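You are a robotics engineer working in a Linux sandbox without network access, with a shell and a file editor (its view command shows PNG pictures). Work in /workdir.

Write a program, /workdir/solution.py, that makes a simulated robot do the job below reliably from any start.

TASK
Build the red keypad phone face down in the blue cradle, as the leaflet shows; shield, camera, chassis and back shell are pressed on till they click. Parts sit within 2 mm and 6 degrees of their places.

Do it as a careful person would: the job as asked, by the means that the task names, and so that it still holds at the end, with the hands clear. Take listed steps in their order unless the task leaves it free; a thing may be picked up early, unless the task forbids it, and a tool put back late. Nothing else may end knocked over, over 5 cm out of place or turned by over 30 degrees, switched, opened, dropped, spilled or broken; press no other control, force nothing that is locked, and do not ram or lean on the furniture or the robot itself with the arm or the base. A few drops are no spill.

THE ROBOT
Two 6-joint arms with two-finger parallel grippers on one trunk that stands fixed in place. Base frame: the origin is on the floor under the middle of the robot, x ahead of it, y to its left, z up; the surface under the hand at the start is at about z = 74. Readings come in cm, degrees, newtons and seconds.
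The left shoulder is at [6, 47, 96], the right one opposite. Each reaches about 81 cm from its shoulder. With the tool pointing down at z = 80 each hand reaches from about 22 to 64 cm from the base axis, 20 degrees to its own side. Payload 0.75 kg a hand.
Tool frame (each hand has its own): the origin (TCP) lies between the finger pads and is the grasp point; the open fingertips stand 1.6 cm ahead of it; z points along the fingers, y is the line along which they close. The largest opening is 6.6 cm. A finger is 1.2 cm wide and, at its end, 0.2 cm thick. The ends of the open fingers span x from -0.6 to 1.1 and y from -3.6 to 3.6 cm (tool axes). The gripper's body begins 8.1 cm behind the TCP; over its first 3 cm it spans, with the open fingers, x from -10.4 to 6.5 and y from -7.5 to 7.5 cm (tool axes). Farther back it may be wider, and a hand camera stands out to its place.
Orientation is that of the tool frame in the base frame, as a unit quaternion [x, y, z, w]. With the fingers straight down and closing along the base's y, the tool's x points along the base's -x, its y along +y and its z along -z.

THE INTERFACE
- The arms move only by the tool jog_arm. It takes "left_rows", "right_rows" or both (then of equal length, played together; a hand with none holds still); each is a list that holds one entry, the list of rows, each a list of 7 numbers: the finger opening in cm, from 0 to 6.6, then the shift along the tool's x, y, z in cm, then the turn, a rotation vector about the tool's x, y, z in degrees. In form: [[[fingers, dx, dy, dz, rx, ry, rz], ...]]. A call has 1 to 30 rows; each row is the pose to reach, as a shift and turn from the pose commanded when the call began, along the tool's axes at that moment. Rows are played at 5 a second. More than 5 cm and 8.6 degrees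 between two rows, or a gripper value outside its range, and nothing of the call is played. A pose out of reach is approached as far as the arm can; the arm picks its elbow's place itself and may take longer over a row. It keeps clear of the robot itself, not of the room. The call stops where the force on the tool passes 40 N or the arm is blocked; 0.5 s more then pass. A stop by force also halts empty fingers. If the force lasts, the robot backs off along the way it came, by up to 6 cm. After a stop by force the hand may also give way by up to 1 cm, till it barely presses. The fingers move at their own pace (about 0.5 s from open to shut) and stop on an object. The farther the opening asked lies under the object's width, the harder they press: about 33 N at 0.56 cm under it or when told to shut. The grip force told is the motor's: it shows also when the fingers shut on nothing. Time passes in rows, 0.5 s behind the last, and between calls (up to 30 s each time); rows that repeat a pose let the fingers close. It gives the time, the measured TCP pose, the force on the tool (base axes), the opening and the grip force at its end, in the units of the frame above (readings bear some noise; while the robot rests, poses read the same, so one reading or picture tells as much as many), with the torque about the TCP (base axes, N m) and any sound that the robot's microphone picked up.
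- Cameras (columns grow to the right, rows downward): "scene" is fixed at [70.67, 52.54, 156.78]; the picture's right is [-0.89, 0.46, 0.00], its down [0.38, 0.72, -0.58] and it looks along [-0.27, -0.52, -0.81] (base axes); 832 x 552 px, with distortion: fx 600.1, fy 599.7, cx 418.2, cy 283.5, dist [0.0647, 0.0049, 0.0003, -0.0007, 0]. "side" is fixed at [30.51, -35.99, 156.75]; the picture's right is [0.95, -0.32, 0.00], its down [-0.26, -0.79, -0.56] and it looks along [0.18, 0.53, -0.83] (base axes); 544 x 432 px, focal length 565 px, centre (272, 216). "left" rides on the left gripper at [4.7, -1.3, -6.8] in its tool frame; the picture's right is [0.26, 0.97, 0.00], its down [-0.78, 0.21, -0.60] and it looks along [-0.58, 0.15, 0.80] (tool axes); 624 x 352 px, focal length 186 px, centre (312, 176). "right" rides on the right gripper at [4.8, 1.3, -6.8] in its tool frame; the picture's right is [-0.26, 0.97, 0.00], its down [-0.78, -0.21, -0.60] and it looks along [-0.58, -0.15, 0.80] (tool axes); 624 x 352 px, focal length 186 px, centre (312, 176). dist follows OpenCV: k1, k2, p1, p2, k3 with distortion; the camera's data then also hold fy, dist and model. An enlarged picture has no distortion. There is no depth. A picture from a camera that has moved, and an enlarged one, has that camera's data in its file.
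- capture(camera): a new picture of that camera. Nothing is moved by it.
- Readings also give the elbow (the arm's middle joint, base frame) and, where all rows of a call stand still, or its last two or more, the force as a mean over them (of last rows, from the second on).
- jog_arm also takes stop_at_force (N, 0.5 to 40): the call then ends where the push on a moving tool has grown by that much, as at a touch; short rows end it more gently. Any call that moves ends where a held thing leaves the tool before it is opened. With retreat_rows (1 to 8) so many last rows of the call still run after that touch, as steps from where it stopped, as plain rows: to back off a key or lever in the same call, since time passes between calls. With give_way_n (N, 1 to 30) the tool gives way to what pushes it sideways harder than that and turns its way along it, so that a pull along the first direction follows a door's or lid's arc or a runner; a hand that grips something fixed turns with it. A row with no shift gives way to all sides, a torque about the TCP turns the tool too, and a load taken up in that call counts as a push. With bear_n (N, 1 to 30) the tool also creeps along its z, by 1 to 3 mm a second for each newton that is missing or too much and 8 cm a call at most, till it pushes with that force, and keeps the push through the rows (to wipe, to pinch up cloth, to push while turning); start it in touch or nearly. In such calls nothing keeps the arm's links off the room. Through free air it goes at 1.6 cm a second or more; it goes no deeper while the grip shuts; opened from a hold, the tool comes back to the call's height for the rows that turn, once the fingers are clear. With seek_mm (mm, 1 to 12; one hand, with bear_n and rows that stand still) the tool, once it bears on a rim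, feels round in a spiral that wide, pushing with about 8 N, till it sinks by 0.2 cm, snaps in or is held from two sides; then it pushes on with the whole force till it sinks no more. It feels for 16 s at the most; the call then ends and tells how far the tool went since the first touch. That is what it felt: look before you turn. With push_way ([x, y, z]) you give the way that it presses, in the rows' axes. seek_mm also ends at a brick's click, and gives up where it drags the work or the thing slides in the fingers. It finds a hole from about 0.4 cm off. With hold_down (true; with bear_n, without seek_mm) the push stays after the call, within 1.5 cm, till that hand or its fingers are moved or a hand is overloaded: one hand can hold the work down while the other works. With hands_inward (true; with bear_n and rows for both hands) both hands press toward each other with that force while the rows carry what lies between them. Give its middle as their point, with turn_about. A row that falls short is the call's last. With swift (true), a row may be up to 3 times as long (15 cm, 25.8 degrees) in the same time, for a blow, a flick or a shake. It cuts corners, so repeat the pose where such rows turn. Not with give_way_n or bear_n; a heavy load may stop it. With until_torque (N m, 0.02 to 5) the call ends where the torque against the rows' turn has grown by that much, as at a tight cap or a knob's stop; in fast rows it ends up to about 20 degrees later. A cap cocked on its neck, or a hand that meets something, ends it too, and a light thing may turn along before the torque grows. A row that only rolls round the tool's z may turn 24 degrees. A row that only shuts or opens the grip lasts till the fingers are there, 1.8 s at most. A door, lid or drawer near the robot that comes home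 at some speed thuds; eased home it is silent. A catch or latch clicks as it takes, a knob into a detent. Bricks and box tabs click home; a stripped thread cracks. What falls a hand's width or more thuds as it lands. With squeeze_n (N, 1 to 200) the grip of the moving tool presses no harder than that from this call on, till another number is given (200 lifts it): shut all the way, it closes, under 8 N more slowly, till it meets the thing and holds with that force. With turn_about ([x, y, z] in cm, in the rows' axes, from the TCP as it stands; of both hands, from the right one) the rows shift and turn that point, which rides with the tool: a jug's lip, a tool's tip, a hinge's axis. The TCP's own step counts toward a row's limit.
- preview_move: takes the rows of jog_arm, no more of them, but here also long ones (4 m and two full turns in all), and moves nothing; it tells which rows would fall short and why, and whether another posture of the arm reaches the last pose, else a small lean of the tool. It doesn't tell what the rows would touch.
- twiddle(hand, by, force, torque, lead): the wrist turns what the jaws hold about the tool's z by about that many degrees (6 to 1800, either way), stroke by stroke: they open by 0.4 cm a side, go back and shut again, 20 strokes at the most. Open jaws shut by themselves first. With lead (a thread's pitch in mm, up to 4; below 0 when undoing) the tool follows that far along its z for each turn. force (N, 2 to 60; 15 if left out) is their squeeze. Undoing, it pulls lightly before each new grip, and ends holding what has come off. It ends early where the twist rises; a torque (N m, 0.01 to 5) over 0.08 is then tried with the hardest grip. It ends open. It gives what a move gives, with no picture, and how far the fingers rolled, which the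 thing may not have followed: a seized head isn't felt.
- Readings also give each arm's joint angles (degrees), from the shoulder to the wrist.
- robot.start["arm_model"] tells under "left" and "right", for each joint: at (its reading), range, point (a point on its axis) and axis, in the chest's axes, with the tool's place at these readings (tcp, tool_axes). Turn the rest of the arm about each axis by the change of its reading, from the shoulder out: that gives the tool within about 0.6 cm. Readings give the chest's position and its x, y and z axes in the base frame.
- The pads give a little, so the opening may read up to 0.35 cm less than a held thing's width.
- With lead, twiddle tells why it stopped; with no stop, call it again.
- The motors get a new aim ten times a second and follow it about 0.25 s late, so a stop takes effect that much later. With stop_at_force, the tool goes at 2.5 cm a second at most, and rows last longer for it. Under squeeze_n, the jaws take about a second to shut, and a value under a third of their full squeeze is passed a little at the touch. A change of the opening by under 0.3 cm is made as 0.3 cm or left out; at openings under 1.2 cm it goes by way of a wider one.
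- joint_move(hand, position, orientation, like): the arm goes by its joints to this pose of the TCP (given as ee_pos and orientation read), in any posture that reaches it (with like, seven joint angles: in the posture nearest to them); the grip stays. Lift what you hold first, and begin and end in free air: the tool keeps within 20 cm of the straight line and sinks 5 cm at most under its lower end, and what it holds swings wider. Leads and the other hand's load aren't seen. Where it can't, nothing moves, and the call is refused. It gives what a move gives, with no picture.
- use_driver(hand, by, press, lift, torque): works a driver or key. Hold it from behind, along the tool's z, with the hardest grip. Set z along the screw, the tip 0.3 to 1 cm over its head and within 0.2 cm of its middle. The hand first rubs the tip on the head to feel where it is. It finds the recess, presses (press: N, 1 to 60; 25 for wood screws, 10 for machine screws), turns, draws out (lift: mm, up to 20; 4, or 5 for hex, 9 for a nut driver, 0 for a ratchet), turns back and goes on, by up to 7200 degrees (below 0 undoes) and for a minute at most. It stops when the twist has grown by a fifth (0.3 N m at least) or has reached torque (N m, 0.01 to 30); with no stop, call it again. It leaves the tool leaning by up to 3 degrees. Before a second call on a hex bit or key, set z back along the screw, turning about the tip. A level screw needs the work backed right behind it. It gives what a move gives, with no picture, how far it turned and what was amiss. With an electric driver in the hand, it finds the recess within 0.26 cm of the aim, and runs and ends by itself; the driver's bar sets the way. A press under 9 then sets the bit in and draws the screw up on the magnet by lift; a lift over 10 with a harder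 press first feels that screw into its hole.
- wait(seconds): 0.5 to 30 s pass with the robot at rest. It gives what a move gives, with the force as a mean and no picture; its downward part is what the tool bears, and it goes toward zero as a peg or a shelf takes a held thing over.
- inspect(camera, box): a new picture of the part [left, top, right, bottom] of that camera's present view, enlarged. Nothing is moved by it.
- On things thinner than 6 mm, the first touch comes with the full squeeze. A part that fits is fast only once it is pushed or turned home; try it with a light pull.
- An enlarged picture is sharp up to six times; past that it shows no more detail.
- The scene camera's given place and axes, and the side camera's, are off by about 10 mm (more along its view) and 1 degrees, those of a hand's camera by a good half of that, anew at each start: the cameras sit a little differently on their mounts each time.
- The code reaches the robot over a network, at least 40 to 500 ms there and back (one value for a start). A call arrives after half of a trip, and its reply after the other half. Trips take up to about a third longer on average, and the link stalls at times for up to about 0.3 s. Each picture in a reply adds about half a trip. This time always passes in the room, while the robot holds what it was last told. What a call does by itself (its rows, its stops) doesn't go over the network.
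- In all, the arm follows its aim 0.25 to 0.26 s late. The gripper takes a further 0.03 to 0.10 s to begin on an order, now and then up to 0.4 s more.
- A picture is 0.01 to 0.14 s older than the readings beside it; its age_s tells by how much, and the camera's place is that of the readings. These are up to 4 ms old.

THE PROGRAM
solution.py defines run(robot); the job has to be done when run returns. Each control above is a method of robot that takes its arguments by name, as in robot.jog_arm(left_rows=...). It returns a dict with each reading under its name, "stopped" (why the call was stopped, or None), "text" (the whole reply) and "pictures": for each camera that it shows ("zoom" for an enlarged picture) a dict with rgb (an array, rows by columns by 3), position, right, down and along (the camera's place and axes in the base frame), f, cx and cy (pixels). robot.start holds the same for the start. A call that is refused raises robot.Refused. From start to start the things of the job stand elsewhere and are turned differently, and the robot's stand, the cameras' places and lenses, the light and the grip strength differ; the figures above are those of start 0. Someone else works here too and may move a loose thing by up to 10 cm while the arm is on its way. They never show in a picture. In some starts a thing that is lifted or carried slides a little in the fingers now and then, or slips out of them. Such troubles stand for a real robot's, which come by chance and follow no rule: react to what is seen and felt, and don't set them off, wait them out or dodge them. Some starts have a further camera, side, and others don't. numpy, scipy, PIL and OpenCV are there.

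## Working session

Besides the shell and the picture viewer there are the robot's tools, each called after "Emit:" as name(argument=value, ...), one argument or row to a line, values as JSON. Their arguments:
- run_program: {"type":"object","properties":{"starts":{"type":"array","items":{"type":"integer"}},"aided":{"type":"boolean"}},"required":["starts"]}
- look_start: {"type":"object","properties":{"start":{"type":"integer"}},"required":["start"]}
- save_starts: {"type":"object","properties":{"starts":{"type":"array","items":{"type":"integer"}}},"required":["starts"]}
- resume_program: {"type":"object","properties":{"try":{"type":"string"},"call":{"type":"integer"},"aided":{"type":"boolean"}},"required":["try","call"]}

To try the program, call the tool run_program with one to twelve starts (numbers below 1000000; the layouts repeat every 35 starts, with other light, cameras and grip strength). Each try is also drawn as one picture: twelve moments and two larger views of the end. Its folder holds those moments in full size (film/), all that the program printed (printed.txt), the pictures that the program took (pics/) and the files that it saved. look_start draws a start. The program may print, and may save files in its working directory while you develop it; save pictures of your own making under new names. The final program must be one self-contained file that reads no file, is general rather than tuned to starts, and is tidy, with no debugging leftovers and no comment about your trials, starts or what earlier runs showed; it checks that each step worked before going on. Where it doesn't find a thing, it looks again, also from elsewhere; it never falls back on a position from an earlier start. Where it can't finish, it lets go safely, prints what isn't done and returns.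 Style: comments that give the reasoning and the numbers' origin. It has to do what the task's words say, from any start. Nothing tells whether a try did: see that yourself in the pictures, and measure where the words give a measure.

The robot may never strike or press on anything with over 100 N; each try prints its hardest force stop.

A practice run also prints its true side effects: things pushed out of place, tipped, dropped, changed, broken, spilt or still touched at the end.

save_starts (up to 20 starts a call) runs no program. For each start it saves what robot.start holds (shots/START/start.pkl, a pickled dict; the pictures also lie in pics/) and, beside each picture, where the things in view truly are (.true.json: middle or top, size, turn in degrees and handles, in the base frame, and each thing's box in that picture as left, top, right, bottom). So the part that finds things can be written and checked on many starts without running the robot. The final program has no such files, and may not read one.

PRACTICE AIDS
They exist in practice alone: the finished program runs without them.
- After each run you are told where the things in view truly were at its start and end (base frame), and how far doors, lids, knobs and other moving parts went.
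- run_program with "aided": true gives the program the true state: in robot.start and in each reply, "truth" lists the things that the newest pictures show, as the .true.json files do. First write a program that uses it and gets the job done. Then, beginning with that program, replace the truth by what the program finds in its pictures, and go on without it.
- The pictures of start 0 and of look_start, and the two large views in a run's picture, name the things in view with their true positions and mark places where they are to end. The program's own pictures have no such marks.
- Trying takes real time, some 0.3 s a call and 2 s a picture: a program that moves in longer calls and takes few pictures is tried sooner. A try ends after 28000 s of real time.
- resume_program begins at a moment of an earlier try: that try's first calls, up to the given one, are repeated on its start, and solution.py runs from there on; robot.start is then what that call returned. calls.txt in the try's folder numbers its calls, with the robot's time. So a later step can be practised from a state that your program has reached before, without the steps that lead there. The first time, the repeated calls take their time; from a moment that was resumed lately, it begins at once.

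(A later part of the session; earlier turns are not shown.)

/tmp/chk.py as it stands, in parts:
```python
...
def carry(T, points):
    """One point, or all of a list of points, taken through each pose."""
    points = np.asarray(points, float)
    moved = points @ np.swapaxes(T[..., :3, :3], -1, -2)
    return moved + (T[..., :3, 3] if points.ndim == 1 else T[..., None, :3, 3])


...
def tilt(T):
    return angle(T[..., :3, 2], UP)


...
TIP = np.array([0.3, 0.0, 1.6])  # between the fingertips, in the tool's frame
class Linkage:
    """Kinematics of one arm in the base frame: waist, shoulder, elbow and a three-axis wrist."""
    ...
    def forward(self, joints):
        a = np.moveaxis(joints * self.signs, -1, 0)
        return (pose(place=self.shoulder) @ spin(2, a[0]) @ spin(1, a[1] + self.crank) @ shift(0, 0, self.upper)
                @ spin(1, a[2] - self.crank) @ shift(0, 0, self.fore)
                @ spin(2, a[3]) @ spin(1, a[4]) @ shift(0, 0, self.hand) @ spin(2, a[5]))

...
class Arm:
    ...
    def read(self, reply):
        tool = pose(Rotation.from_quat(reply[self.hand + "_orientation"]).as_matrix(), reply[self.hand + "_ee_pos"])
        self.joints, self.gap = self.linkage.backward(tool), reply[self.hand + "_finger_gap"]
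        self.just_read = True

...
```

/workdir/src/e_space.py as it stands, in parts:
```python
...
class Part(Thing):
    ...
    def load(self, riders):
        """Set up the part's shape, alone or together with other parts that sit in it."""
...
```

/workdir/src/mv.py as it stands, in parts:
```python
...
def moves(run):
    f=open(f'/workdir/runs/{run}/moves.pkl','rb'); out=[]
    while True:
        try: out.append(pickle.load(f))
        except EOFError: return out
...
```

```bash
cd /workdir && cat src/f_scene.py
```

```text
from e_space import *

# ---------------------------------------------------------------- the scene


def misfit(seen, expected, slack):
    """How badly seen tones fit the expected ones, up to 4 (a different thing). Shade can darken anything."""
    off = seen - expected
    bright = off[..., 0] / np.where(off[..., 0] < 0, slack[..., 0] + 0.15, 0.7 * slack[..., 0])
    # Glare and the camera's tone curve change the strength of a tint more than its hue.
    power = expected[..., 1] ** 2 + expected[..., 2] ** 2
    paler = (off[..., 1] * expected[..., 1] + off[..., 2] * expected[..., 2]) ** 2 / (power + 1.2)
    return np.minimum(0.5 * bright ** 2 + 0.5 * (off[..., 1] ** 2 + off[..., 2] ** 2 - paler) / slack[..., 1] ** 2, 4)


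def weigh(offsets, matches, expected, deviation):
    """Blend the candidates of each edge near its expected offset: the offset, and how sure it is."""
    weights = matches * np.exp(-0.5 * ((offsets - expected[:, None]) / np.reshape(deviation, (-1, 1))) ** 2)
    total = weights.sum(1)
    return (weights * offsets).sum(1) / np.maximum(total, 1e-9), total / (total + 0.15)


def track(views, T, doubt, reaches):
    """Fit a pose that carries the camera to the edges of things that stay put, seeking them within fewer pixels each
    round. views(T) lists the Edges to be expected. Gives the share of them found, the pose and its covariance."""
    start, prior = T, np.linalg.inv(doubt)
    for reach in reaches:
        batches = [(-edges.leverage(T[:3, 3]), *edges.search(reach), edges.weight) for edges in views(T)]
        slopes, offsets, matches, trust = map(np.concatenate, zip(*batches))
        # Where several edges compete, a point would only hold the fit back.
        clear = trust * (matches[:, 0] / (matches.sum(1) + 1e-9)) ** 2
        step = np.zeros(6)
        for width in np.geomspace(0.7 * reach, max(0.9, reach / 5), 8):
            targets, sure = weigh(offsets, matches, slopes @ step, width)
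            weighted = slopes.T * (sure * clear / (3 * width ** 2))
            covariance = np.linalg.inv(prior + weighted @ slopes)
            step = covariance @ (weighted @ targets - prior @ difference(T, start))
        T = nudged(T, step)
    return np.sum(sure * trust) / (trust.sum() + 20), T, covariance


def on_bench(points):
    return (points[..., 0] > -24) & (points[..., 0] < 15.5) & (np.abs(points[..., 1]) < 31.5)


def in_cradle(points):
    """Whether a point, or any of several, is over the phone's bed."""
    return bool(np.any((np.abs(points[..., 0]) < 7.5) & (np.abs(points[..., 1]) < 3.5)))


class Backdrop:
    """What a picture should show of the known things, set against what it does show."""

    STEP = 4

    def __init__(self, picture, camera, things, cast):
        self.picture, self.camera = picture, camera
        shape = picture.size[::-1] // self.STEP
        rays = picture.rays(lattice(*map(np.arange, shape))[:, ::-1] * self.STEP + (self.STEP - 1) / 2)
        hits = Hits(things, camera, rays)
        downward = np.maximum(-rays @ camera[2, :3], 1e-3)
        depth = np.minimum(hits.depth, camera[2, 3] / downward)
        # The fingers are bulkier than their model toward their roots.
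        fingers = (hits.paint == PAINT_NAMES.index("finger")).reshape(shape).astype(np.uint8)
        roots = cv2.dilate(fingers * (depth.reshape(shape) < 5), np.ones((11, 11), np.uint8))
        clear = (fingers | roots).ravel() == 0
        usable = clear & on_bench(carry(camera, rays * depth[:, None]))
        coarse = tones(cv2.resize(picture.soft, shape[::-1], interpolation=cv2.INTER_AREA)).reshape(-1, 3)
        # Exposure and colour cast are the common offset of all tones. An enlargement shows too little to tell it.
        self.cast = np.median((coarse - hits.tones)[usable], 0) if picture.whole and usable.any() else cast
        self.seen = tones(picture.soft) - np.float32(self.cast)
        layers = hits.tones, PAINT_SLACK[hits.paint], np.where(clear, depth, 0), usable, hits.thing > 0
        self.expected, slack, self.depth, self.valid, self.on_part = (
            layer.reshape(*shape, *layer.shape[1:]).repeat(self.STEP, 0).repeat(self.STEP, 1).astype(np.float32)
            for layer in layers)
        # The model's edges may lie a few pixels off, so the best of the nearby tones counts.
        moves = [(0, 0), (0, 3), (0, -3), (3, 0), (-3, 0)]
        misfits = [misfit(self.seen, *(np.roll(a, move, (0, 1)) for a in (self.expected, slack))) for move in moves]
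        self.strange = np.min(misfits, 0)
        # Parts bear print and small fittings that their models leave out, so a mismatch on them says less.
        self.layers = np.dstack([self.seen, self.strange * (1 - 0.45 * self.on_part)])

    def _lookup(self, image, pixels):
        pixels = pixels.astype(np.float32)
        return cv2.remap(image, pixels[..., 0], pixels[..., 1], cv2.INTER_LINEAR)

    def point(self, pixels):
        return carry(self.camera, self.picture.rays(pixels) * self.depth[pixels[:, 1], pixels[:, 0], None])

    def clashes(self, part):
        """For each pixel: how badly what is seen there, and what is expected there, fit the part's main colours."""
        shares = np.bincount(part.paints, part.areas * (1 + 2 * (part.normals[:, 2] > 0.9)))
        paints = np.flatnonzero(shares > 0.05 * shares.sum())
        return [np.min([misfit(image, PAINT_TONES[k], PAINT_SLACK[k]) for k in paints], 0)
                for image in (self.seen, self.expected)]

    def spots(self, part):
        """Places where something of the part's colours and size lies that the model doesn't explain, best first."""
        seen, behind = self.clashes(part)
        gain = np.maximum(self.strange - seen, 0) * self.valid * (1 - 0.7 * self.on_part)
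        gain += (behind < 1) * self.stray_lines[1]
        across = np.sqrt(part.size[0] * part.size[1]) * self.picture.f / np.percentile(self.depth[self.valid > 0], 30)
        response = cv2.GaussianBlur(gain, (0, 0), 0.35 * across) - cv2.GaussianBlur(gain, (0, 0), 0.9 * across)
        highest = cv2.dilate(response, np.ones((int(across) + 1,) * 2, np.uint8))
        rows, columns = np.nonzero((response == highest) & (response > 0.1) & (self.valid > 0))
        points = self.point(np.c_[columns, rows])
        return points[np.argsort(-response[rows, columns] / (1 + length(points - part.centre()) / 25))]

    def support(self, part, poses):
        """For poses of a part: how much better the picture is explained with it there, per area of the part."""
        views = inverse(self.camera) @ poses
        points = carry(views, part.points)
        normals = part.normals @ np.swapaxes(views[..., :3, :3], -1, -2)
        pixels = self.picture.pixels(points)
        found = self._lookup(self.layers, pixels)
        shown = self._lookup(self.depth, pixels) > points[..., 2] - 0.4
        expected = shaded(np.broadcast_to(part.paints, shown.shape), poses[..., 2, :3] @ part.normals.T)
        gain = found[..., 3] - misfit(found[..., :3], expected, PAINT_SLACK[part.paints])
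        # The share of the picture that each point stands for, scaled to the distance of the first pose.
        scale = points[0, :, 2].mean() ** 2 / np.maximum(points[..., 2], 5) ** 3
        areas = part.areas * np.maximum(-np.sum(normals * points, -1), 0) * scale
        return np.sum(gain * areas * shown, -1) / part.area

    @cached_property
    def stray_lines(self):
        """The edges on the bench that the known things don't explain, smeared so that a search can home in on them.
        There are two layers: lines, and how far they run all ways, unlike those along a shadow."""
        seen, expected = lines(self.seen, 0.5, 0.035), lines(self.expected, 2.5, 0.008)
        seen *= np.clip(1 - 1.5 * (expected * seen.conj()).real / (np.abs(seen) + 1e-6), 0, 1)
        seen *= self.valid > self.on_part
        smear = 6 * cv2.GaussianBlur(np.dstack([seen.real, seen.imag, np.abs(seen)]), (0, 0), 8)
        return smear[..., :2].copy(), smear[..., 2] - length(smear[..., :2])

    def traced(self, part, poses):
        """For poses of a part: the share of its outline that lies on stray lines. Lines that all run one way,
        as along a shadow, count for nothing."""
        pixels = self.picture.pixels(carry(inverse(self.camera) @ poses, np.vstack(part.rims)))
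        rims = (pixels @ [1, 1j]).reshape(len(poses), 2, -1)
        steps = (np.roll(rims, 1, -1) - rims).reshape(len(poses), -1)
        across = -np.exp(2j * np.angle(steps))
        hits = np.clip((self._lookup(self.stray_lines[0], pixels) @ [1, 1j] / across).real, 0, 1) * np.abs(steps)
        return (hits.sum(1) - np.abs(np.sum(hits * across, 1))) / np.abs(steps).sum(1)

    def outlined(self, part, relief):
        """Like resting, for a part that has the colour of what it lies on and shows mainly by its outline."""
        pixels = np.argwhere((np.max(self.clashes(part), 0) < 1) & (self.valid > self.on_part))[:, ::-1]
        if len(pixels) < 0.02 * self.valid.size:
            return []
        spots = self.point(DICE.choice(pixels, 8000))
        poses = pose(place=spots) @ spin(2, DICE.uniform(0, 360, len(spots)))
        # Weighted so that, as with support, a right pose scores 1 to 2 and a wrong one less.
        return self.resting(part, spots[self.traced(part, poses).argmax()], relief,
                            lambda *lying: 3 * self.traced(*lying) + 0.5 * self.support(*lying) - 0.6)

    def resting(self, part, spot, relief, support=None):
        """The likeliest ways for the part to lie near a spot, as (support, pose, whether it lies flat on a face)."""
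        def judge(poses, flat):
            poses, margin, ledge = relief.rest(part, poses, 0.03 if flat else 0.1)
            # A part stays only where its middle is over the points that it touches, and leans only on a ledge.
            unlikely = 2 * np.clip(-0.1 - margin, 0, 0.5) + 0.7 * ((ledge < 0.1) & (not flat))
            return (support or self.support)(part, np.vstack([anchor[None], poses]))[1:] - unlikely, poses

        reach, centred = 0.12 * part.size[0] + 0.08, shift(*-part.middle)
        middle = spot + unit(self.camera[:3, 3] - spot) * part.size[2]
        anchor, count = pose(place=middle) @ centred, 400
        slopes = DICE.uniform(10, 70, 2 * count) * min(1, 3 / part.size[0])
        askew = spin(0, slopes) @ spin(2, DICE.uniform(0, 360, 2 * count))
        kinds = [(np.eye(4), True, 0), (spin(0, 180), True, 0.25 if part.small else 0.6), (askew, False, 0.15)]
        # A small part can lie on its side. The camera can also tip on from there, till the rim of its lens touches.
        for degrees in (90, 121) if part.name == "camera" else (90,) if part.small else ():
            kinds.append((spin(0, degrees) @ spin(2, 90 * DICE.integers(4, size=count)), True, 0.15))
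        found = []
        for attitude, flat, oddness in kinds:
            draws = max(count, np.size(attitude) // 16)
            places = pose(place=middle + DICE.normal(0, reach, (draws, 3)))
            seeds = places @ spin(2, DICE.uniform(0, 360, draws)) @ attitude @ centred
            if not flat:
                # A part that leans a little looks much like one of the flat poses found so far; large ones always do.
                steps = DICE.normal(0, 1, (2, count, 6)) * [min(reach, 0.4), min(reach, 0.4), 0, 10, 10, 6]
                near = [nudged(T, some, carry(T, part.middle)) for (_, T, _), some in zip(found, steps)]
                seeds = np.vstack(near + [seeds] * bool(part.small))
            values, seeds = judge(seeds, flat)
            for _ in range(2):
                seed = seeds[values.argmax()]
                doubt = spread(reach / 2, reach / 2, 0, [0 if flat else min(10, 25 / part.size[0])] * 2, 10)
                about = carry(seed, part.middle)
                step, value = climb(lambda steps: judge(nudged(seed, steps, about), flat)[0],
                                    np.zeros(6), doubt, 6, 120)
                found.append((value - oddness, judge(nudged(seed, step[None], about), flat)[1][0], flat))
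                values[length(difference(seeds, part.twin(seed, seeds))[:, 3:]) < min(60, part.period / 3 or 60)] = -9
        return sorted(found, key=lambda entry: -entry[0])


class Scene:
    """Where the parts are, kept up to date from the hand cameras."""

    # Between two looks a part near the hand may have been nudged; this also lets the nearest view outweigh older ones.
    DRIFT = spread(0.03, 0.03, 0.005, 0.1, 0.1, 0.4)
    LYING = spread(0.1, 0.1, 0.015, 0.3, 0.3, 3)
    LOOSE = spread(0.1, 0.1, 0.1, 5, 5, 5)

    def __init__(self):
        self.bench, self.parts = kit()
        self.shares, self.evidence, self.agreement = {}, {}, 0

    def things(self, *but):
        return [self.bench] + [part for part in self.parts if part.known and part.grip is None and part not in but]

    def assume_seated(self, part):
        part.pose, part.known, part.spread = part.twin(part.goal(), part.pose), True, self.LYING / 4

    def snapshot(self):
        return self.shares, self.evidence, [(part.pose, part.grip, part.spread) for part in self.parts]

    def restore(self, snapshot):
        self.shares, self.evidence, states = snapshot
        for part, state in zip(self.parts, states):
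            part.pose, part.grip, part.spread = state

    def backdrop(self, arm, picture, tool, *but):
        riders = [thing for thing in arm.riders(tool) if thing not in but]
        backdrop = Backdrop(picture, tool @ arm.mount, self.things(*but) + riders, arm.cast)
        arm.cast = backdrop.cast
        return backdrop

    def align(self, arm, picture, doubt, tries):
        """The tool's rough pose and its covariance, from the best of fits that start within the doubt about it."""
        things, reach = self.things(), np.sqrt(np.diag(doubt)[:3].max()) * picture.f / 8

        def views(tool):
            return [Edges(picture, tool @ arm.mount, things + arm.riders(tool), range(len(things)))]

        starts = DICE.multivariate_normal(np.zeros(6), 0.6 * doubt, tries) * (np.arange(tries) > 0)[:, None]
        reaches = [pixels for pixels in (30, 22, 15, 10, 6, 3) if pixels < 4 * reach + 7]
        fits = [track(views, start, doubt, reaches) for start in nudged(arm.tool, starts)]
        _, tool, covariance = max(fits, key=lambda fit: fit[0])
        return tool, 4 * covariance

    def fit(self, arm, pictures, tool, doubt):
        """Fit the tool's pose and the parts' poses to the edges in pictures from one place; the first is a whole view.
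        Notes for each thing in view what share of its edges was found, and returns the tool's pose."""
        things = self.things() + arm.riders(tool)
        used = [k for k, thing in enumerate(things) if thing not in arm.fingers]
        # What lies under a cover that has clicked shows too little of itself to be followed.
        free = [thing for thing in things if isinstance(thing, Part)]
        free = free[max((k for k, part in enumerate(free) if part.fitted and part.clicks and part.covers), default=0):]
< truncated lines 247-257 >
...e), np.zeros(len(covariance))
        # The arm creeps a little between the pictures.
        creeps = [inverse(arm.tool) @ arm.tool_at(picture.joints) for picture in pictures]
        for count in (1, len(pictures), len(pictures)):
            batches = []
            for picture, creep in zip(pictures[:count], creeps):
                arm.riders(tool @ creep)
                edges = Edges(picture, tool @ creep @ arm.mount, things, used)
                slopes = np.zeros((len(edges.thing), len(prior)))
                slopes[:, :6] = -edges.leverage(tool[:3, 3])
                for part in free:
                    own = edges.thing == things.index(part)
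                    slopes[own, column[part]] = edges.leverage(part.pose[:3, 3])[own]
                    slopes[own, column[part].stop] = np.sum(edges.gain[own] * (edges.world[own] - part.centre()), 1)
                    slopes[own, :6] *= part is not arm.held
                deviation = np.clip(np.sqrt(np.sum(slopes @ covariance * slopes, 1)), 1.2, 9)
                offsets, matches = edges.search(int(2.5 * deviation.max(initial=1)))
                batches.append((slopes, offsets, matches, deviation, edges.weight, edges.thing))
            slopes, offsets, matches, deviation, trust, owner = map(np.concatenate, zip(*batches))
            step = np.zeros(len(prior))
            for narrowing in np.linspace(1, 0, 6):
                width = deviation ** narrowing
                targets, sure = weigh(offsets, matches, slopes @ step, width)
                # Neighbouring points share their errors, so each counts as a third.
                weighted = slopes.T * (sure * trust / (3 * width ** 2))
                covariance = np.linalg.inv(prior + weighted @ slopes)
                step = covariance @ (weighted @ targets - prior @ gone)
            gone += step
            gone[12::7] = 0
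            arm.riders(tool)
            for part in free:
                part.pose = nudged(part.pose, step[column[part]])
            if arm.held:
                arm.held.grip = inverse(tool) @ arm.held.pose
            tool = nudged(tool, step[:6])
            posterior, covariance = covariance, 4 * covariance
        arm.riders(tool)
        for part in free:
            part.spread = posterior[column[part], column[part]]
        totals, hits = (np.bincount(owner, weights, len(things)) for weights in (trust, trust * sure))
        self.shares = {thing: hit / total for thing, hit, total in zip(things, hits, totals) if total > 8}
        self.evidence = dict(zip(things, hits - 0.7 * (totals - hits)))
        still = [thing is not arm.held for thing in things]
        self.agreement = hits @ still / (totals @ still + 10)
        return tool

    def look(self, arm, point=None, across=None):
        """Take the whole view and, if wanted, an enlargement at a point of the scene; update the arm and the parts."""
        pictures = [arm.picture()]
        if point is not None:
            pictures.append(arm.picture(carry(inverse(arm.tool), point), across))
        before, doubt = self.snapshot(), arm.tool_spread()
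        # A right fit finds 0.5 to 0.9 of the expected edges. One at the low end stands only after a wider search,
        # and a poor one only if even that search comes back to where the joints say the tool is.
        for wider, tries, enough in ((0, 1 + int(5 * np.sqrt(doubt[0, 0])), 0.55), (1, 20, 0.45)):
            widened = doubt + wider * spread(np.ones(3), np.full(3, 2))
            tool = self.fit(arm, pictures, *self.align(arm, pictures[0], widened, tries))
            off = difference(tool, arm.tool)
            if self.agreement > (0.25 if wider and length(off[:3]) < 0.2 and length(off[3:]) < 0.6 else enough):
                arm.learn(tool)
                return pictures
            self.restore(before)
        return None

    def refind(self, arm, part, pictures):
        """Search close by for a part that has settled, or slid in the fingers, farther than its edges can be followed.
        The result stands only if clearly more of the part's edges are found with it."""
        tool, before, share, evidence = arm.tool, self.snapshot(), self.shares.get(part, 0), self.evidence[part]
        backdrop, about = self.backdrop(arm, pictures[-1], tool, part), part.centre()
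        doubt = np.r_[np.full(3, 0.2), np.full(3, min(12, 25 / part.size[0]))]
        if part is arm.held:
            about, doubt = carry(tool, TIP), np.array([0.25, 0.02, 0.25, 1, 12, 1])
        axes = np.kron(np.eye(2), tool[:3, :3] if part is arm.held else np.eye(3))

        def merit(steps):
            poses = np.vstack([part.pose[None], nudged(part.pose, steps @ axes.T, about)])
            return backdrop.support(part, poses)[1:] - 0.03 * length(steps / doubt) ** 2

        part.pose = nudged(part.pose, axes @ climb(merit, np.zeros(6), spread(doubt), 9)[0], about)
        if part is arm.held:
            part.grip = inverse(tool) @ part.pose
        part.spread = self.LOOSE / 2
        self.fit(arm, pictures, tool, arm.tool_spread())
        if self.shares.get(part, 0) < share + 0.08 or self.evidence[part] < evidence:
            self.restore(before)

    def jiggle(self, arm, part, pictures):
        """The fit of a leaning part can stick with some of its edges on the wrong lines, so start it afresh nearby."""
        scatter = np.r_[np.full(3, 0.12), np.full(3, min(8, 25 / part.size[0]))]
        for _ in range(8):
            before, share, evidence = self.snapshot(), self.shares.get(part, 0), self.evidence[part]
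            part.pose = nudged(part.pose, DICE.normal(0, scatter), part.centre())
            for part.spread in (self.LOOSE, self.LOOSE / 4):
                self.fit(arm, pictures, arm.tool, arm.tool_spread())
            if self.shares.get(part, 0) < share + 0.03 or self.evidence[part] < evidence:
                self.restore(before)

    def settle(self, arm, part, pictures, level, floating=False):
        """Try whether a part lies as level and as high as another pose. The dark gaps and shadows round a small part
        can make it seem larger, and so nearer and askew; the plain reading stands unless the pictures deny it."""
        before, share = self.snapshot(), self.shares.get(part, 0)
        eye, seen = carry(inverse(level) @ arm.tool, arm.mount[:3, 3]), inverse(level) @ part.pose
        top = carry(seen, part.high * UP)
        top = eye + (top - eye) * (part.high[2] - eye[2]) / (top[2] - eye[2])
        part.pose, part.spread = level @ shift(top[0], top[1], 0) @ spin(2, heading(seen)), self.LYING
        self.fit(arm, pictures, arm.tool, arm.tool_spread())
        if self.shares.get(part, 0) < (0.5 if floating else max(share - (0.02 if part.covers else 0.08), 0.45)):
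            self.restore(before)

    def orient(self, arm, part, pictures, like):
        """Once a part's outline is placed, its small marks tell its ends and its faces apart. If they don't, or if
        it has been fitted, it is taken to be turned as in another pose, or else upright."""
        turns = spin(2, np.arange(0, 360, 90 if np.ptp(part.size[:2]) < 0.25 * part.size[0] else 180))
        turns = turns if part.covers else np.vstack([turns, spin(0, 180) @ turns])
        ways = part.pose @ pose(place=part.middle) @ turns @ pose(place=-part.middle)
        merits = self.backdrop(arm, pictures[-1], arm.tool, part).support(part, ways)
        alike = np.sum(ways[:, :3, :3] * like[:3, :3], (1, 2))
        # It takes a lot to turn a flat part over.
        habit = 0.025 * alike + part.fitted * (alike > 2.9) + (0.03 if part.small else 0.15) * ways[:, 2, 2]
        best = np.argmax(merits + habit)
        part.pose = part.twin(ways[best], like)
        if best:
            part.spread = part.spread + self.LYING
            self.fit(arm, pictures, arm.tool, arm.tool_spread())

    def flip(self, arm, part, pictures):
        """Try whether a hollow part lies the other way up. Both sides have one colour, so only the edges of the fine
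        marks on its back tell. A fit that merely misses those must not make it seem to lie open side up."""
        over = tilt(part.pose) > 90
        if not over:
            self.jiggle(arm, part, pictures)
        before, start, share = self.snapshot(), part.pose, self.shares.get(part, 0)
        trials = [(self.evidence[part] + 3, before)]
        for axis in (0, 1):
            part.pose = start @ pose(place=part.middle) @ spin(axis, 180) @ pose(place=-part.middle)
            for part.spread in (self.LOOSE / 4, self.LOOSE / 16):
                self.fit(arm, pictures, arm.tool, arm.tool_spread())
            if over and self.shares.get(part, 0) < 0.7:
                self.jiggle(arm, part, pictures)
            if over or self.shares.get(part, 0) > max(share + 0.1, 0.64):
                trials.append((self.evidence[part], self.snapshot()))
            self.restore(before)
        self.restore(max(trials, key=lambda trial: trial[0])[1])

    def review(self, arm, part, pictures, like=None):
        """Weigh the readings of a lying part that its edges alone leave open."""
        self.orient(arm, part, pictures, part.pose if like is None else like)
        doubtful = part.handled and self.shares.get(part, 0) < 0.66 and not part.seated(0.6, 10)
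        if part.hollow and (doubtful or tilt(part.pose) > 120):
            self.flip(arm, part, pictures)
        if length(part.pose[:3, 3] - part.goal()[:3, 3]) < 0.6 and tilt(part.pose) < 30:
            before = self.snapshot()
            self.settle(arm, part, pictures, part.goal())
            # A large part that is beside its place rests on the rim or the pins, not on the floor.
            if not (part.small or part.seated(0.3, 5)):
                self.restore(before)
        elif part.small and tilt(part.pose) < 20:
            level = pose(place=part.pose[:3, 3]) @ spin(2, heading(part.pose))
            relief = Relief(self.things(part), -0.05)
            (rests, level), (_, margin), _ = relief.rest(part, np.array([part.pose, level]), 0.03)
            if margin > 0 and (tilt(part.pose) > 1 or abs((part.pose - level)[2, 3]) > 0.03):
                self.settle(arm, part, pictures, level, (part.pose - rests)[2, 3] > 0.1)

    def guesses(self, backdrop, part, spot, relief):
        """Yields the poses worth a close check for a part near a spot, as (pose, whether it lies flat), best first."""
        ways = backdrop.resting(part, spot, relief)
        found = ways[:1]
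        if found[0][0] > 0.3 and not part.small:
            # The spot may have been anywhere on a large part.
            found += backdrop.resting(part, carry(found[0][1], part.middle), relief)[:1]
        faint = part.small and found[0][0] < 2
        if in_cradle(spot):
            # The relief knows no holes and no sloping rims, and the crowded phone lends a part much less support.
            # Glare can take all of it, but a large part's edges still tell.
            own = np.array([part.pose, part.twin(part.goal(), part.pose)])
            found += zip(backdrop.support(part, own) + part.covers, own, (False, True))
        found = [entry for entry in found if entry[0] > (0.12 if in_cradle(entry[1][:3, 3]) else 0.8)]
        yield from (entry[1:] for entry in sorted(found, key=lambda entry: -entry[0])[:1 + 2 * in_cradle(spot)])
        if part.small and part.handled and not (faint or in_cradle(spot)):
            # A part of one colour fills its outline nearly as well in the other attitudes that a fall may give it.
            yield from (entry[1:] for entry in ways[1:] if entry[0] > 0.8 * ways[0][0])
        if faint:
            yield from (entry[1:] for entry in backdrop.outlined(part, relief)[:1] if entry[0] > 0.8)

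    def find(self, arm, part, whole):
        """Search a whole view for a part that is not where it was thought to be, and check each candidate closely."""
        before, part.known, tool = part.pose, False, arm.tool_at(whole.joints)
        relief, spots = Relief(self.things(), -0.05), list(self.backdrop(arm, whole, tool).spots(part)[:3])
        if in_cradle(part.centre()) and whole.inside(whole.pixels(carry(inverse(tool @ arm.mount), part.centre())), 40):
            spots.insert(0, part.centre())
        for spot in spots:
            pictures = [whole, arm.picture(carry(inverse(arm.tool), spot), 2 + 1.3 * part.size[0])]
            state, passed = self.snapshot(), []
            for guess, flat in self.guesses(self.backdrop(arm, pictures[1], arm.tool), part, spot, relief):
                part.pose, part.known = guess, True
                for _ in range(2):
                    part.spread = self.LYING if flat else self.LOOSE
                    self.fit(arm, pictures, arm.tool, arm.tool_spread())
                if self.shares.get(part, 0) < 0.6 and not flat:
                    self.refind(arm, part, pictures)
                self.review(arm, part, pictures, before)
                stray = length(part.offset()[:2]) > 0.6
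                if stray and not flat and 0.3 < self.shares.get(part, 0) < 0.7:
                    self.jiggle(arm, part, pictures)
                # Glare beside the phone's edges can pass for half of a small part, so a stray one must show better.
                share = self.shares.get(part, 0)
                if share > (0.57 if part.small and stray else 0.5):
                    passed.append((share, self.snapshot()))
                self.restore(state)
                part.known = False
                if passed and (share > 0.72 or not (part.small and stray)):
                    break
            if passed:
                self.restore(max(passed, key=lambda trial: trial[0])[1])
                part.known = True
                return True
        return False


def calibrate_mount(arm):
    """Find how the camera sits on the gripper, from pictures of the fingers at three openings. False if it fails."""
    shots = []
    for opening in (1.5, 4.0, OPEN):
        arm.grip(opening, 1)
        shots += [(arm.gap, picture) for picture in (arm.picture(), arm.picture(TIP, 2 + opening / 2))]
    stated, doubt = arm.read_mount, spread(np.full(3, 0.7), np.full(3, 0.5))

    def views(some):
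        def edges(mount):
            for arm.gap, picture in some:
                yield Edges(picture, mount, arm.riders(np.eye(4)), [0, 1], 4)
        return edges

    # The camera is off by some 0.4 cm across its view and 0.7 along it. The fit starts from all over that range.
    starts = stated @ shift(*lattice([-0.6, 0.6], [-1, 0, 1], [-1.5, -0.5, 0.5, 1.5]).T)
    rough = max((track(views(shots[::2]), start, doubt, (24, 10, 4)) for start in starts), key=lambda fit: fit[0])[1]
    share, mount, _ = track(views(shots), rough, doubt, (8, 3))
    # A right fit finds 0.7 to 0.85 of the edges, a wrong one under half. A fair one still helps to aim the next try.
    if share > 0.5:
        arm.mount = mount
    return share > 0.66
```

```bash
cd /workdir && cat > src/prs.py <<'EOF'
import glob,re,pickle,numpy as np,os,sys
sys.path.insert(0,'/workdir/src')
from h_job import *
np.set_printoptions(precision=2,suppress=True,linewidth=200)
def vec(s): return np.array([float(x) for x in re.findall(r'-?\d+\.?\d*',s)])
rows=[]
for f in sorted(glob.glob('/workdir/runs/*/log.txt')):
    run=f.split('/')[-2]
    if int(run[:3])<int(sys.argv[1]): continue
    L=open(f,errors='ignore').read().split('\n')
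    for i,l in enumerate(L):
        if 'PRESS camera' not in l: continue
        j=next((k for k in range(i,len(L)) if 'pressed' in L[k]),None)
        if j is None: continue
        seg=L[i:j+1]
        bears=[s for s in seg if 'bear tip' in s]
        if not bears: continue
        c0=int(re.match(r'\[(\d+)',bears[0]).group(1))
        pre=[s for s in seg if 'settle camera' in s and int(re.match(r'\[(\d+)',s).group(1))<c0]
        y0=vec(pre[-1].split('was')[1])[:6] if pre else np.full(6,np.nan)
        y1=vec(seg[-1].split('off')[1])[:6]
        mv=[]
        with open(os.path.dirname(f)+'/moves.pkl','rb') as g:
            while True:
                try: m=pickle.load(g)
                except Exception: break
                if c0-1<=m['call']<c0+len(bears): mv.append(m)
        tips=[vec(s.split('tip')[1])[:3] for s in bears]; F=[vec(s.split('F')[1])[:3] for s in bears]
        st=pickle.load(open(os.path.dirname(f)+'/start.pkl','rb'))
        lk=Linkage(st,mv[0]['hand']); T0=lk.forward(mv[1]['before']); 
        slide=[ (carry(lk.forward(m['after']),TIP)-carry(T0,TIP)) for m in mv[1:]]
        dq=[m['after']-mv[1]['before'] for m in mv[1:]]
        rows.append(dict(run=run,hand=mv[0]['hand'],q=mv[1]['before'],y0=y0,y1=y1,n=len(bears)-1,slide=slide[-2],dq=dq[-2],T=T0,F=F[-2]))
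pickle.dump(rows,open('/tmp/prs.pkl','wb'))
for r in sorted(rows,key=lambda r:-abs(np.nan_to_num(r['y1'][5]-r['y0'][5])))[:int(sys.argv[2])]:
    T=r['T']
    print(r['run'][:14].ljust(14),r['hand'][0],f"yaw {r['y0'][5]:5.1f}->{r['y1'][5]:5.1f} n{r['n']} lean{180-tilt(T):3.0f} zdir{T[:2,2]} xz{T[2,0]:.2f} slide{r['slide']} dq{np.round(r['dq'],1)}")
d=np.array([r['y1'][5]-r['y0'][5] for r in rows]); print(len(rows),np.nanpercentile(np.abs(d),[50,75,90,95]),np.percentile([abs(r['y1'][5]) for r in rows],[50,75,90,95]),np.bincount([r['n'] for r in rows]))
EOF
python3 src/prs.py 36 30
```

```text
049_start2107  l yaw  -0.2->  5.9 n1 lean 28 zdir[ 0.41 -0.23] xz0.47 slide[-0.   -0.04 -0.18] dq[-0.1  0.2  0.   0.4 -0.3 -0.2]
041_start103   l yaw  -3.3-> -9.2 n4 lean 28 zdir[ 0.4  -0.26] xz0.47 slide[-0.05  0.06 -0.22] dq[-0.1 -0.   0.5  0.2 -0.5  0.2]
044_start128   l yaw  -5.2->  0.2 n1 lean 10 zdir[ 0.08 -0.15] xz0.17 slide[ 0.13 -0.04 -0.19] dq[ 0.   0.1  0.2 -0.2 -0.8  0.1]
036_start55    r yaw   2.5->  7.0 n1 lean 26 zdir[0.29 0.33] xz0.44 slide[-0.11 -0.05 -0.2 ] dq[ 0.  -0.2  0.9 -0.  -0.8  0.1]
041_start52    l yaw   2.7->  7.2 n4 lean 27 zdir[ 0.3  -0.33] xz0.45 slide[-0.    0.24 -0.33] dq[-0.1 -0.2  1.  -0.4 -0.9 -0. ]
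036_start69    l yaw   1.5-> -1.0 n1 lean 18 zdir[ 0.19 -0.25] xz0.31 slide[-0.01  0.06 -0.3 ] dq[ 0.   0.3 -0.  -0.3 -0.1  0.3]
044_start144   l yaw  -1.1-> -3.2 n1 lean  2 zdir[-0.   -0.04] xz0.04 slide[ 0.09  0.02 -0.19] dq[-0.1  0.4 -0.3  0.1 -0.   0. ]
041_start44    l yaw  -0.3-> -2.2 n1 lean 21 zdir[ 0.26 -0.24] xz0.34 slide[-0.02  0.03 -0.2 ] dq[-0.1  0.4 -0.4  0.2  0.3 -0.1]
044_start110   l yaw   0.4->  1.8 n1 lean 17 zdir[ 0.21 -0.2 ] xz0.29 slide[ 0.08 -0.06 -0.16] dq[ 0.   0.1  0.2 -0.1 -0.6 -0. ]
036_start40    l yaw  -0.2-> -1.6 n1 lean 17 zdir[ 0.21 -0.2 ] xz0.28 slide[ 0.03  0.   -0.18] dq[ 0.1  0.   0.4 -0.3 -0.6  0.1]
036_start54    l yaw  -0.0-> -1.4 n1 lean 21 zdir[ 0.34 -0.12] xz0.36 slide[-0.06 -0.   -0.22] dq[-0.1 -0.1  0.7  0.3 -0.8 -0.2]
041_start66    l yaw   0.9->  2.2 n1 lean 17 zdir[ 0.1  -0.28] xz0.29 slide[-0.06  0.03 -0.2 ] dq[ 0.1  0.2 -0.1 -0.4  0.1 -0.2]
036_start38    r yaw -10.7-> -9.6 n2 lean 23 zdir[0.26 0.3 ] xz0.39 slide[-0.02  0.   -0.25] dq[ 0.  -0.1  0.7  0.  -0.8 -0.3]
041_start92    l yaw   0.1->  1.2 n1 lean 25 zdir[ 0.36 -0.23] xz0.42 slide[-0.09  0.02 -0.21] dq[-0.   0.1  0.2  0.3 -0.2 -0.2]
044_start125   r yaw  -0.4->  0.6 n4 lean 27 zdir[0.3  0.34] xz0.45 slide[-0.22 -0.06 -0.25] dq[ 0.1 -0.1  0.6 -0.2 -0.2 -0.2]
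044_start143   r yaw   0.2-> -0.8 n1 lean 23 zdir[0.26 0.3 ] xz0.39 slide[ 0.   -0.01 -0.21] dq[ 0.1  0.2 -0.1 -0.3 -0.1  0.1]
044_start115   l yaw   0.0-> -0.9 n1 lean 11 zdir[ 0.1  -0.16] xz0.19 slide[ 0.03 -0.   -0.15] dq[-0.1  0.3 -0.3  0.2  0.1 -0.1]
041_start97    l yaw  -1.0-> -0.2 n2 lean 10 zdir[ 0.06 -0.16] xz0.17 slide[-0.01  0.13 -0.18] dq[ 0.  -0.2  0.7 -0.4 -0.6 -0. ]
041_start47    l yaw   0.7-> -0.1 n1 lean 28 zdir[ 0.39 -0.26] xz0.46 slide[ 0.01  0.   -0.36] dq[-0.   0.6 -0.5  0.   0.2 -0. ]
041_start52    l yaw   0.9->  0.2 n1 lean 28 zdir[ 0.31 -0.35] xz0.47 slide[ 0.05 -0.04 -0.17] dq[-0.  -0.   0.6  0.3 -1.1 -0.3]
044_start135   r yaw  -0.1->  0.6 n1 lean 27 zdir[0.27 0.36] xz0.45 slide[-0.15 -0.12 -0.54] dq[ 0.   0.3  0.4 -0.  -0.2 -0.5]
041_start103   l yaw   0.2-> -0.5 n1 lean 27 zdir[ 0.39 -0.25] xz0.46 slide[-0.01  0.03 -0.24] dq[-0.1  0.1  0.4  0.2 -0.6  0.1]
041_start108   r yaw   0.5-> -0.1 n4 lean 23 zdir[0.26 0.3 ] xz0.40 slide[ 0.02 -0.04 -0.11] dq[ 0.1 -0.1  0.4 -0.4 -0.5 -0.2]
041_start48    l yaw  -0.1->  0.4 n1 lean 28 zdir[ 0.29 -0.36] xz0.46 slide[-0.03  0.01 -0.15] dq[ 0.   0.2 -0.2 -0.2  0.1 -0.2]
044_start116   l yaw   0.7->  0.1 n1 lean 11 zdir[ 0.05 -0.19] xz0.18 slide[-0.01  0.04 -0.21] dq[ 0.1  0.2  0.1 -0.4 -0.2  0.2]
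044_start142   l yaw  -0.4->  0.1 n2 lean  4 zdir[-0.02 -0.06] xz0.07 slide[-0.03  0.09 -0.18] dq[ 0.2 -0.1  0.6 -0.6 -0.6  0.4]
037_start42    l yaw  -0.2->  0.2 n1 lean 29 zdir[ 0.42 -0.25] xz0.49 slide[ 0.    0.01 -0.16] dq[-0.  -0.1  0.6 -0.  -0.8  0.2]
041_start90    r yaw   0.6->  0.2 n1 lean 23 zdir[0.26 0.29] xz0.39 slide[ 0.02  0.02 -0.14] dq[ 0.1  0.   0.3 -0.2 -0.5  0.1]
044_start140   l yaw   0.0-> -0.3 n1 lean 13 zdir[-0.13 -0.19] xz0.22 slide[ 0.01  0.1  -0.27] dq[ 0.1  0.3 -0.1 -0.6 -0.1  0.1]
049_start9139  l yaw  -0.6-> -0.3 n1 lean  3 zdir[-0.   -0.05] xz0.05 slide[-0.02  0.09 -0.21] dq[ 0.1 -0.1  0.6 -0.5 -0.6  0.3]
37 [0.77 1.41 4.45 5.49] [0.52 1.58 6.31 7.57] [ 0 27  4  1  5]
```

```bash
cd /workdir && cat mk.py && python3 - <<'EOF'
import json,glob
for f in glob.glob('shots/3/pics/*scene*.true.json'):
    for t in json.load(open(f))['things']:
        if t['name'] in('camera module','green main board'): print(t)
EOF
sed -n '/^class Part/,/^class Relief/p' src/e_space.py; grep -n "def kit" -A28 src/e_space.py; nproc
```

```text
# usage: mk.py  -> dev stub, whole job;  mk.py part,part,... [state.pkl]  -> dev stub that fits these parts only
import sys,os
if len(sys.argv)==1:
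    body='''    try: B.build()
    except dev.Trouble as t: print('TROUBLE',t); dev.log('TROUBLE',t)
    B.insist(B.finish)'''; r=None
else:
    names=sys.argv[1].split(','); r=os.path.abspath(sys.argv[2]) if len(sys.argv)>2 else None
    body=f'''    if {r is None}: B.survey()
    for p in B.scene.parts:
        if p.name in {names}: B.fit(p); p.fitted=True
    B.insist(B.finish)'''
open('/workdir/solution.py','w').write(f'''import sys; sys.path.insert(0,'/workdir/src')
import dev
def script(B):
{body}
def run(robot): dev.main(robot,script,{r!r})
''')
{'name': 'green main board', 'centre': [57.7, -13.0, 75.3], 'size': [4.7, 11.4, 0.5], 'yaw': -86.0, 'tilt': 0, 'foot_top_z': [75.1, 75.6], 'box': [441, 341, 536, 402]}
{'name': 'camera module', 'centre': [61.8, -29.0, 74.9], 'size': [1.2, 1.2, 1.0], 'yaw': -102.0, 'tilt': 0, 'foot_top_z': [74.4, 75.4], 'box': [613, 422, 631, 437]}
class Part(Thing):
    """A part of the phone. seat is its place in the frame of its host; it looks the same every period degrees."""

    def __init__(self, build, host, seat, period=360, clicks=False, hollow=False, body=None):
        x, y = STANDS[build.__name__][:2]
        self.name, self.pose, self.own_solids = build.__name__, shift(x, y, STAND), build()
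        self.host, self.seat, self.period, self.clicks, self.hollow = host, shift(*seat), period, clicks, hollow
        self.body = body or self.own_solids[0]  # what the fingers may grip
        self.known, self.handled, self.fitted, self.grip, self.spread = False, False, False, None, spread(np.ones(6))
        self.load([])
        self.small, self.flat, self.covers = self.size[0] < 3, 3 <= self.size[0] <= 10, self.size[0] > 10

    def load(self, riders):
        """Set up the part's shape, alone or together with other parts that sit in it."""
        solids = [solid.moved(rider.seats()[self]) for rider in riders for solid in rider.solids]
        super().__init__(self.name, self.own_solids + solids, self.pose)
        self.hull = self.corners[ConvexHull(self.corners).vertices]
        self._sample_faces()
        # Points that may touch a support. A hollow part rests on its rim alone.
        step = max(0.15, self.size[0] / 60)
        outline = cv2.convexHull(self.corners[:, :2].astype(np.float32))[:, 0]
        rim = around(outline, step)
        upper = self.solids[0].corners[:, 2].max()
        sole = self.points[(self.normals[:, 2] < -0.9) & (not self.hollow)]
        crown = self.points[self.points[:, 2] > upper - 0.01]
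        self.rims = np.array([np.c_[rim, np.full(len(rim), z)] for z in (0, upper)])
        self.feet = np.vstack([*self.rims, sole[::2], crown[::4]])

    def _sample_faces(self):
        """Evenly spread points on the outside, with paint and normal, found by rays from six sides."""
        step = np.sqrt(self.size[0] * self.size[1] / np.clip(25 * self.size[0] * self.size[1], 110, 300))
        found, alone = [], [Thing("", self.solids)]
        for axis in range(3):
            counts = [1 if k == axis else max(2, round(self.size[k] / step)) for k in range(3)]
            grid = lattice(*[(np.arange(n) + 0.5) / n - 0.5 for n in counts]) * self.size + self.middle
            area = np.prod(self.size) / self.size[axis] / len(grid)
            for side in SIDES:
                eye = self.middle + 1000 * side * np.eye(3)[axis]
                hits = Hits(alone, pose(place=eye), grid - eye)
                good = (hits.thing == 0) & (hits.normal[:, axis] * side > 0.7)
                points = eye + hits.depth[good, None] * (grid - eye)[good]
                found.append((points, hits.normal[good], hits.paint[good], area / np.abs(hits.normal[good, axis])))
        # Small marks would fall between the points, so each gets one of its own.
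        marks = [solid for solid in self.solids if solid.flat and solid.radius < min(0.6, self.size[0] / 8)]
        area = 0.02 * self.size[0] * self.size[1]
        found += [([mark.middle], [UP], [PAINT_NAMES.index(mark.paint)], [area]) for mark in marks]
        self.points, self.normals, self.paints, self.areas = map(np.concatenate, zip(*found))
        self.areas *= self.paints != PAINT_NAMES.index("glass")
        self.area = self.areas[self.normals[:, 2] > 0.7].sum()

    def twin(self, T, like):
        """Of the poses that look like T, the one turned least from another pose."""
        turned = heading(inverse(T) @ like)
        return T @ spin(2, np.round(turned / self.period) * self.period if self.period else turned)

    def goal(self):
        return self.host.pose @ self.seat

    def seats(self):
        """The part's place in the frame of its host, of that one's host, and so on."""
        outer = self.host.seats() if isinstance(self.host, Part) else {}
        return {self.host: self.seat} | {host: seat @ self.seat for host, seat in outer.items()}

    def offset(self):
        return difference(self.pose, self.twin(self.goal(), self.pose))

    def seated(self, within, degrees=3.3):
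        """Whether the part lies no farther aside of its place than this, and about as level and low as that allows.
        The pockets leave 0.5 mm all round, and a part that has caught on a wall lies at least twice as far aside.
        The smallest parts can lie turned by more than the task allows even in their pockets, hence the degrees."""
        off, radius, rise = self.offset(), self.size[:2].max() / 2, 0.7 * (within - 0.1)
        aside = length(off[:2]) + 0.7 * radius * abs(np.radians(off[5])) - 0.02 * self.small
        level = length(off[3:5]) < 0.7 + np.degrees(rise / radius) and abs(off[2]) < 0.1 + 1.5 * rise + 0.15 / radius
        return bool(aside < within and abs(off[5]) < degrees and level)

    def passable(self):
        """Whether the part lies within the task's 2 mm and 6 degrees, less what the measurement may be off."""
        return self.seated(0.22 if self.clicks else 0.16, 5)

    def welcome(self):
        """Whether the part's host lies in its own place, as far as is known."""
        return not isinstance(self.host, Part) or (self.host.known and self.host.seated(0.25, 5))

    def offers(self):
        """Poses, relative to the goal, in which the part may be offered to its place, and the cost of each. A round
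        part may have any heading. A small one may go in with one edge first, which lets the hand lean farther."""
        if not self.period:
            return spin(2, np.arange(0, 360, 20)), np.zeros(18)
        slants = [spin(axis, degrees) for axis in (0, 1) for degrees in (-9, -5, 5, 9) if self.size[0] < 1.5]
        slants = np.array([np.eye(4), *slants])
        return shift(0, 0, -carry(slants, self.corners)[..., 2].min(1)) @ slants, (tilt(slants) / 4) ** 2


def kit():
    """The bench, and the parts in the order of the leaflet."""
    cradle = Thing("bench", bench())
    front = Part(housing, cradle, (0, 0, 1.4), body=block(0, 0, 12.4, 5.4, 0, 0.35, "red", 0.7))
    # The board is too thin to be pinched off a flat top, so it is taken by its card holder.
    main = Part(board, front, (0, 0, 0.6), body=block(0.71, 0, 2.63, 1.82, 0.15, 0.44, "steel"))
    inner = Part(chassis, front, (0, 0, 0.35), clicks=True, hollow=True)
    return cradle, [
        front,
        Part(display, front, (2.0, 0, 0.135)),
        Part(keypad, front, (-2.9, 0, 0)),
        Part(earpiece, front, (5.29, 0, 0.135), 180),
        Part(microphone, front, (-5.58, 0, 0.135), 180),
        main,
        Part(shield, main, (-2.8, 0, 0.09), 180, clicks=True, hollow=True),
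        Part(camera, main, (4.81, 0, 0.09), 90, clicks=True),
        Part(buzzer, main, (-4.7, -1.3, 0.09), 0),
        inner,
        Part(loudspeaker, inner, (-4.3, 0, 0.92), 0),
        Part(lamp, inner, (4.7, 1.6, 0.92), 0),
        Part(battery, inner, (0.41, 0, 0.92)),
        Part(shell, inner, (0, 0, 0.92), clicks=True, hollow=True)]


class Relief:
102:def kit():
103-    """The bench, and the parts in the order of the leaflet."""
104-    cradle = Thing("bench", bench())
105-    front = Part(housing, cradle, (0, 0, 1.4), body=block(0, 0, 12.4, 5.4, 0, 0.35, "red", 0.7))
106-    # The board is too thin to be pinched off a flat top, so it is taken by its card holder.
107-    main = Part(board, front, (0, 0, 0.6), body=block(0.71, 0, 2.63, 1.82, 0.15, 0.44, "steel"))
108-    inner = Part(chassis, front, (0, 0, 0.35), clicks=True, hollow=True)
109-    return cradle, [
110-        front,
111-        Part(display, front, (2.0, 0, 0.135)),
112-        Part(keypad, front, (-2.9, 0, 0)),
113-        Part(earpiece, front, (5.29, 0, 0.135), 180),
114-        Part(microphone, front, (-5.58, 0, 0.135), 180),
115-        main,
116-        Part(shield, main, (-2.8, 0, 0.09), 180, clicks=True, hollow=True),
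117-        Part(camera, main, (4.81, 0, 0.09), 90, clicks=True),
118-        Part(buzzer, main, (-4.7, -1.3, 0.09), 0),
119-        inner,
120-        Part(loudspeaker, inner, (-4.3, 0, 0.92), 0),
121-        Part(lamp, inner, (4.7, 1.6, 0.92), 0),
122-        Part(battery, inner, (0.41, 0, 0.92)),
123-        Part(shell, inner, (0, 0, 0.92), clicks=True, hollow=True)]
124-
125-
126-class Relief:
127-    """The height of things over the table, on a grid. margin widens them (or narrows them, if negative)."""
128-
129-    CELL, CORNER, SHAPE = 0.05, np.array([-25.0, -42.0]), (1000, 1680)
130-    # Room that is not ours: the neighbouring kits, one with a tall column, and the leaflet, which leans back.
2
```

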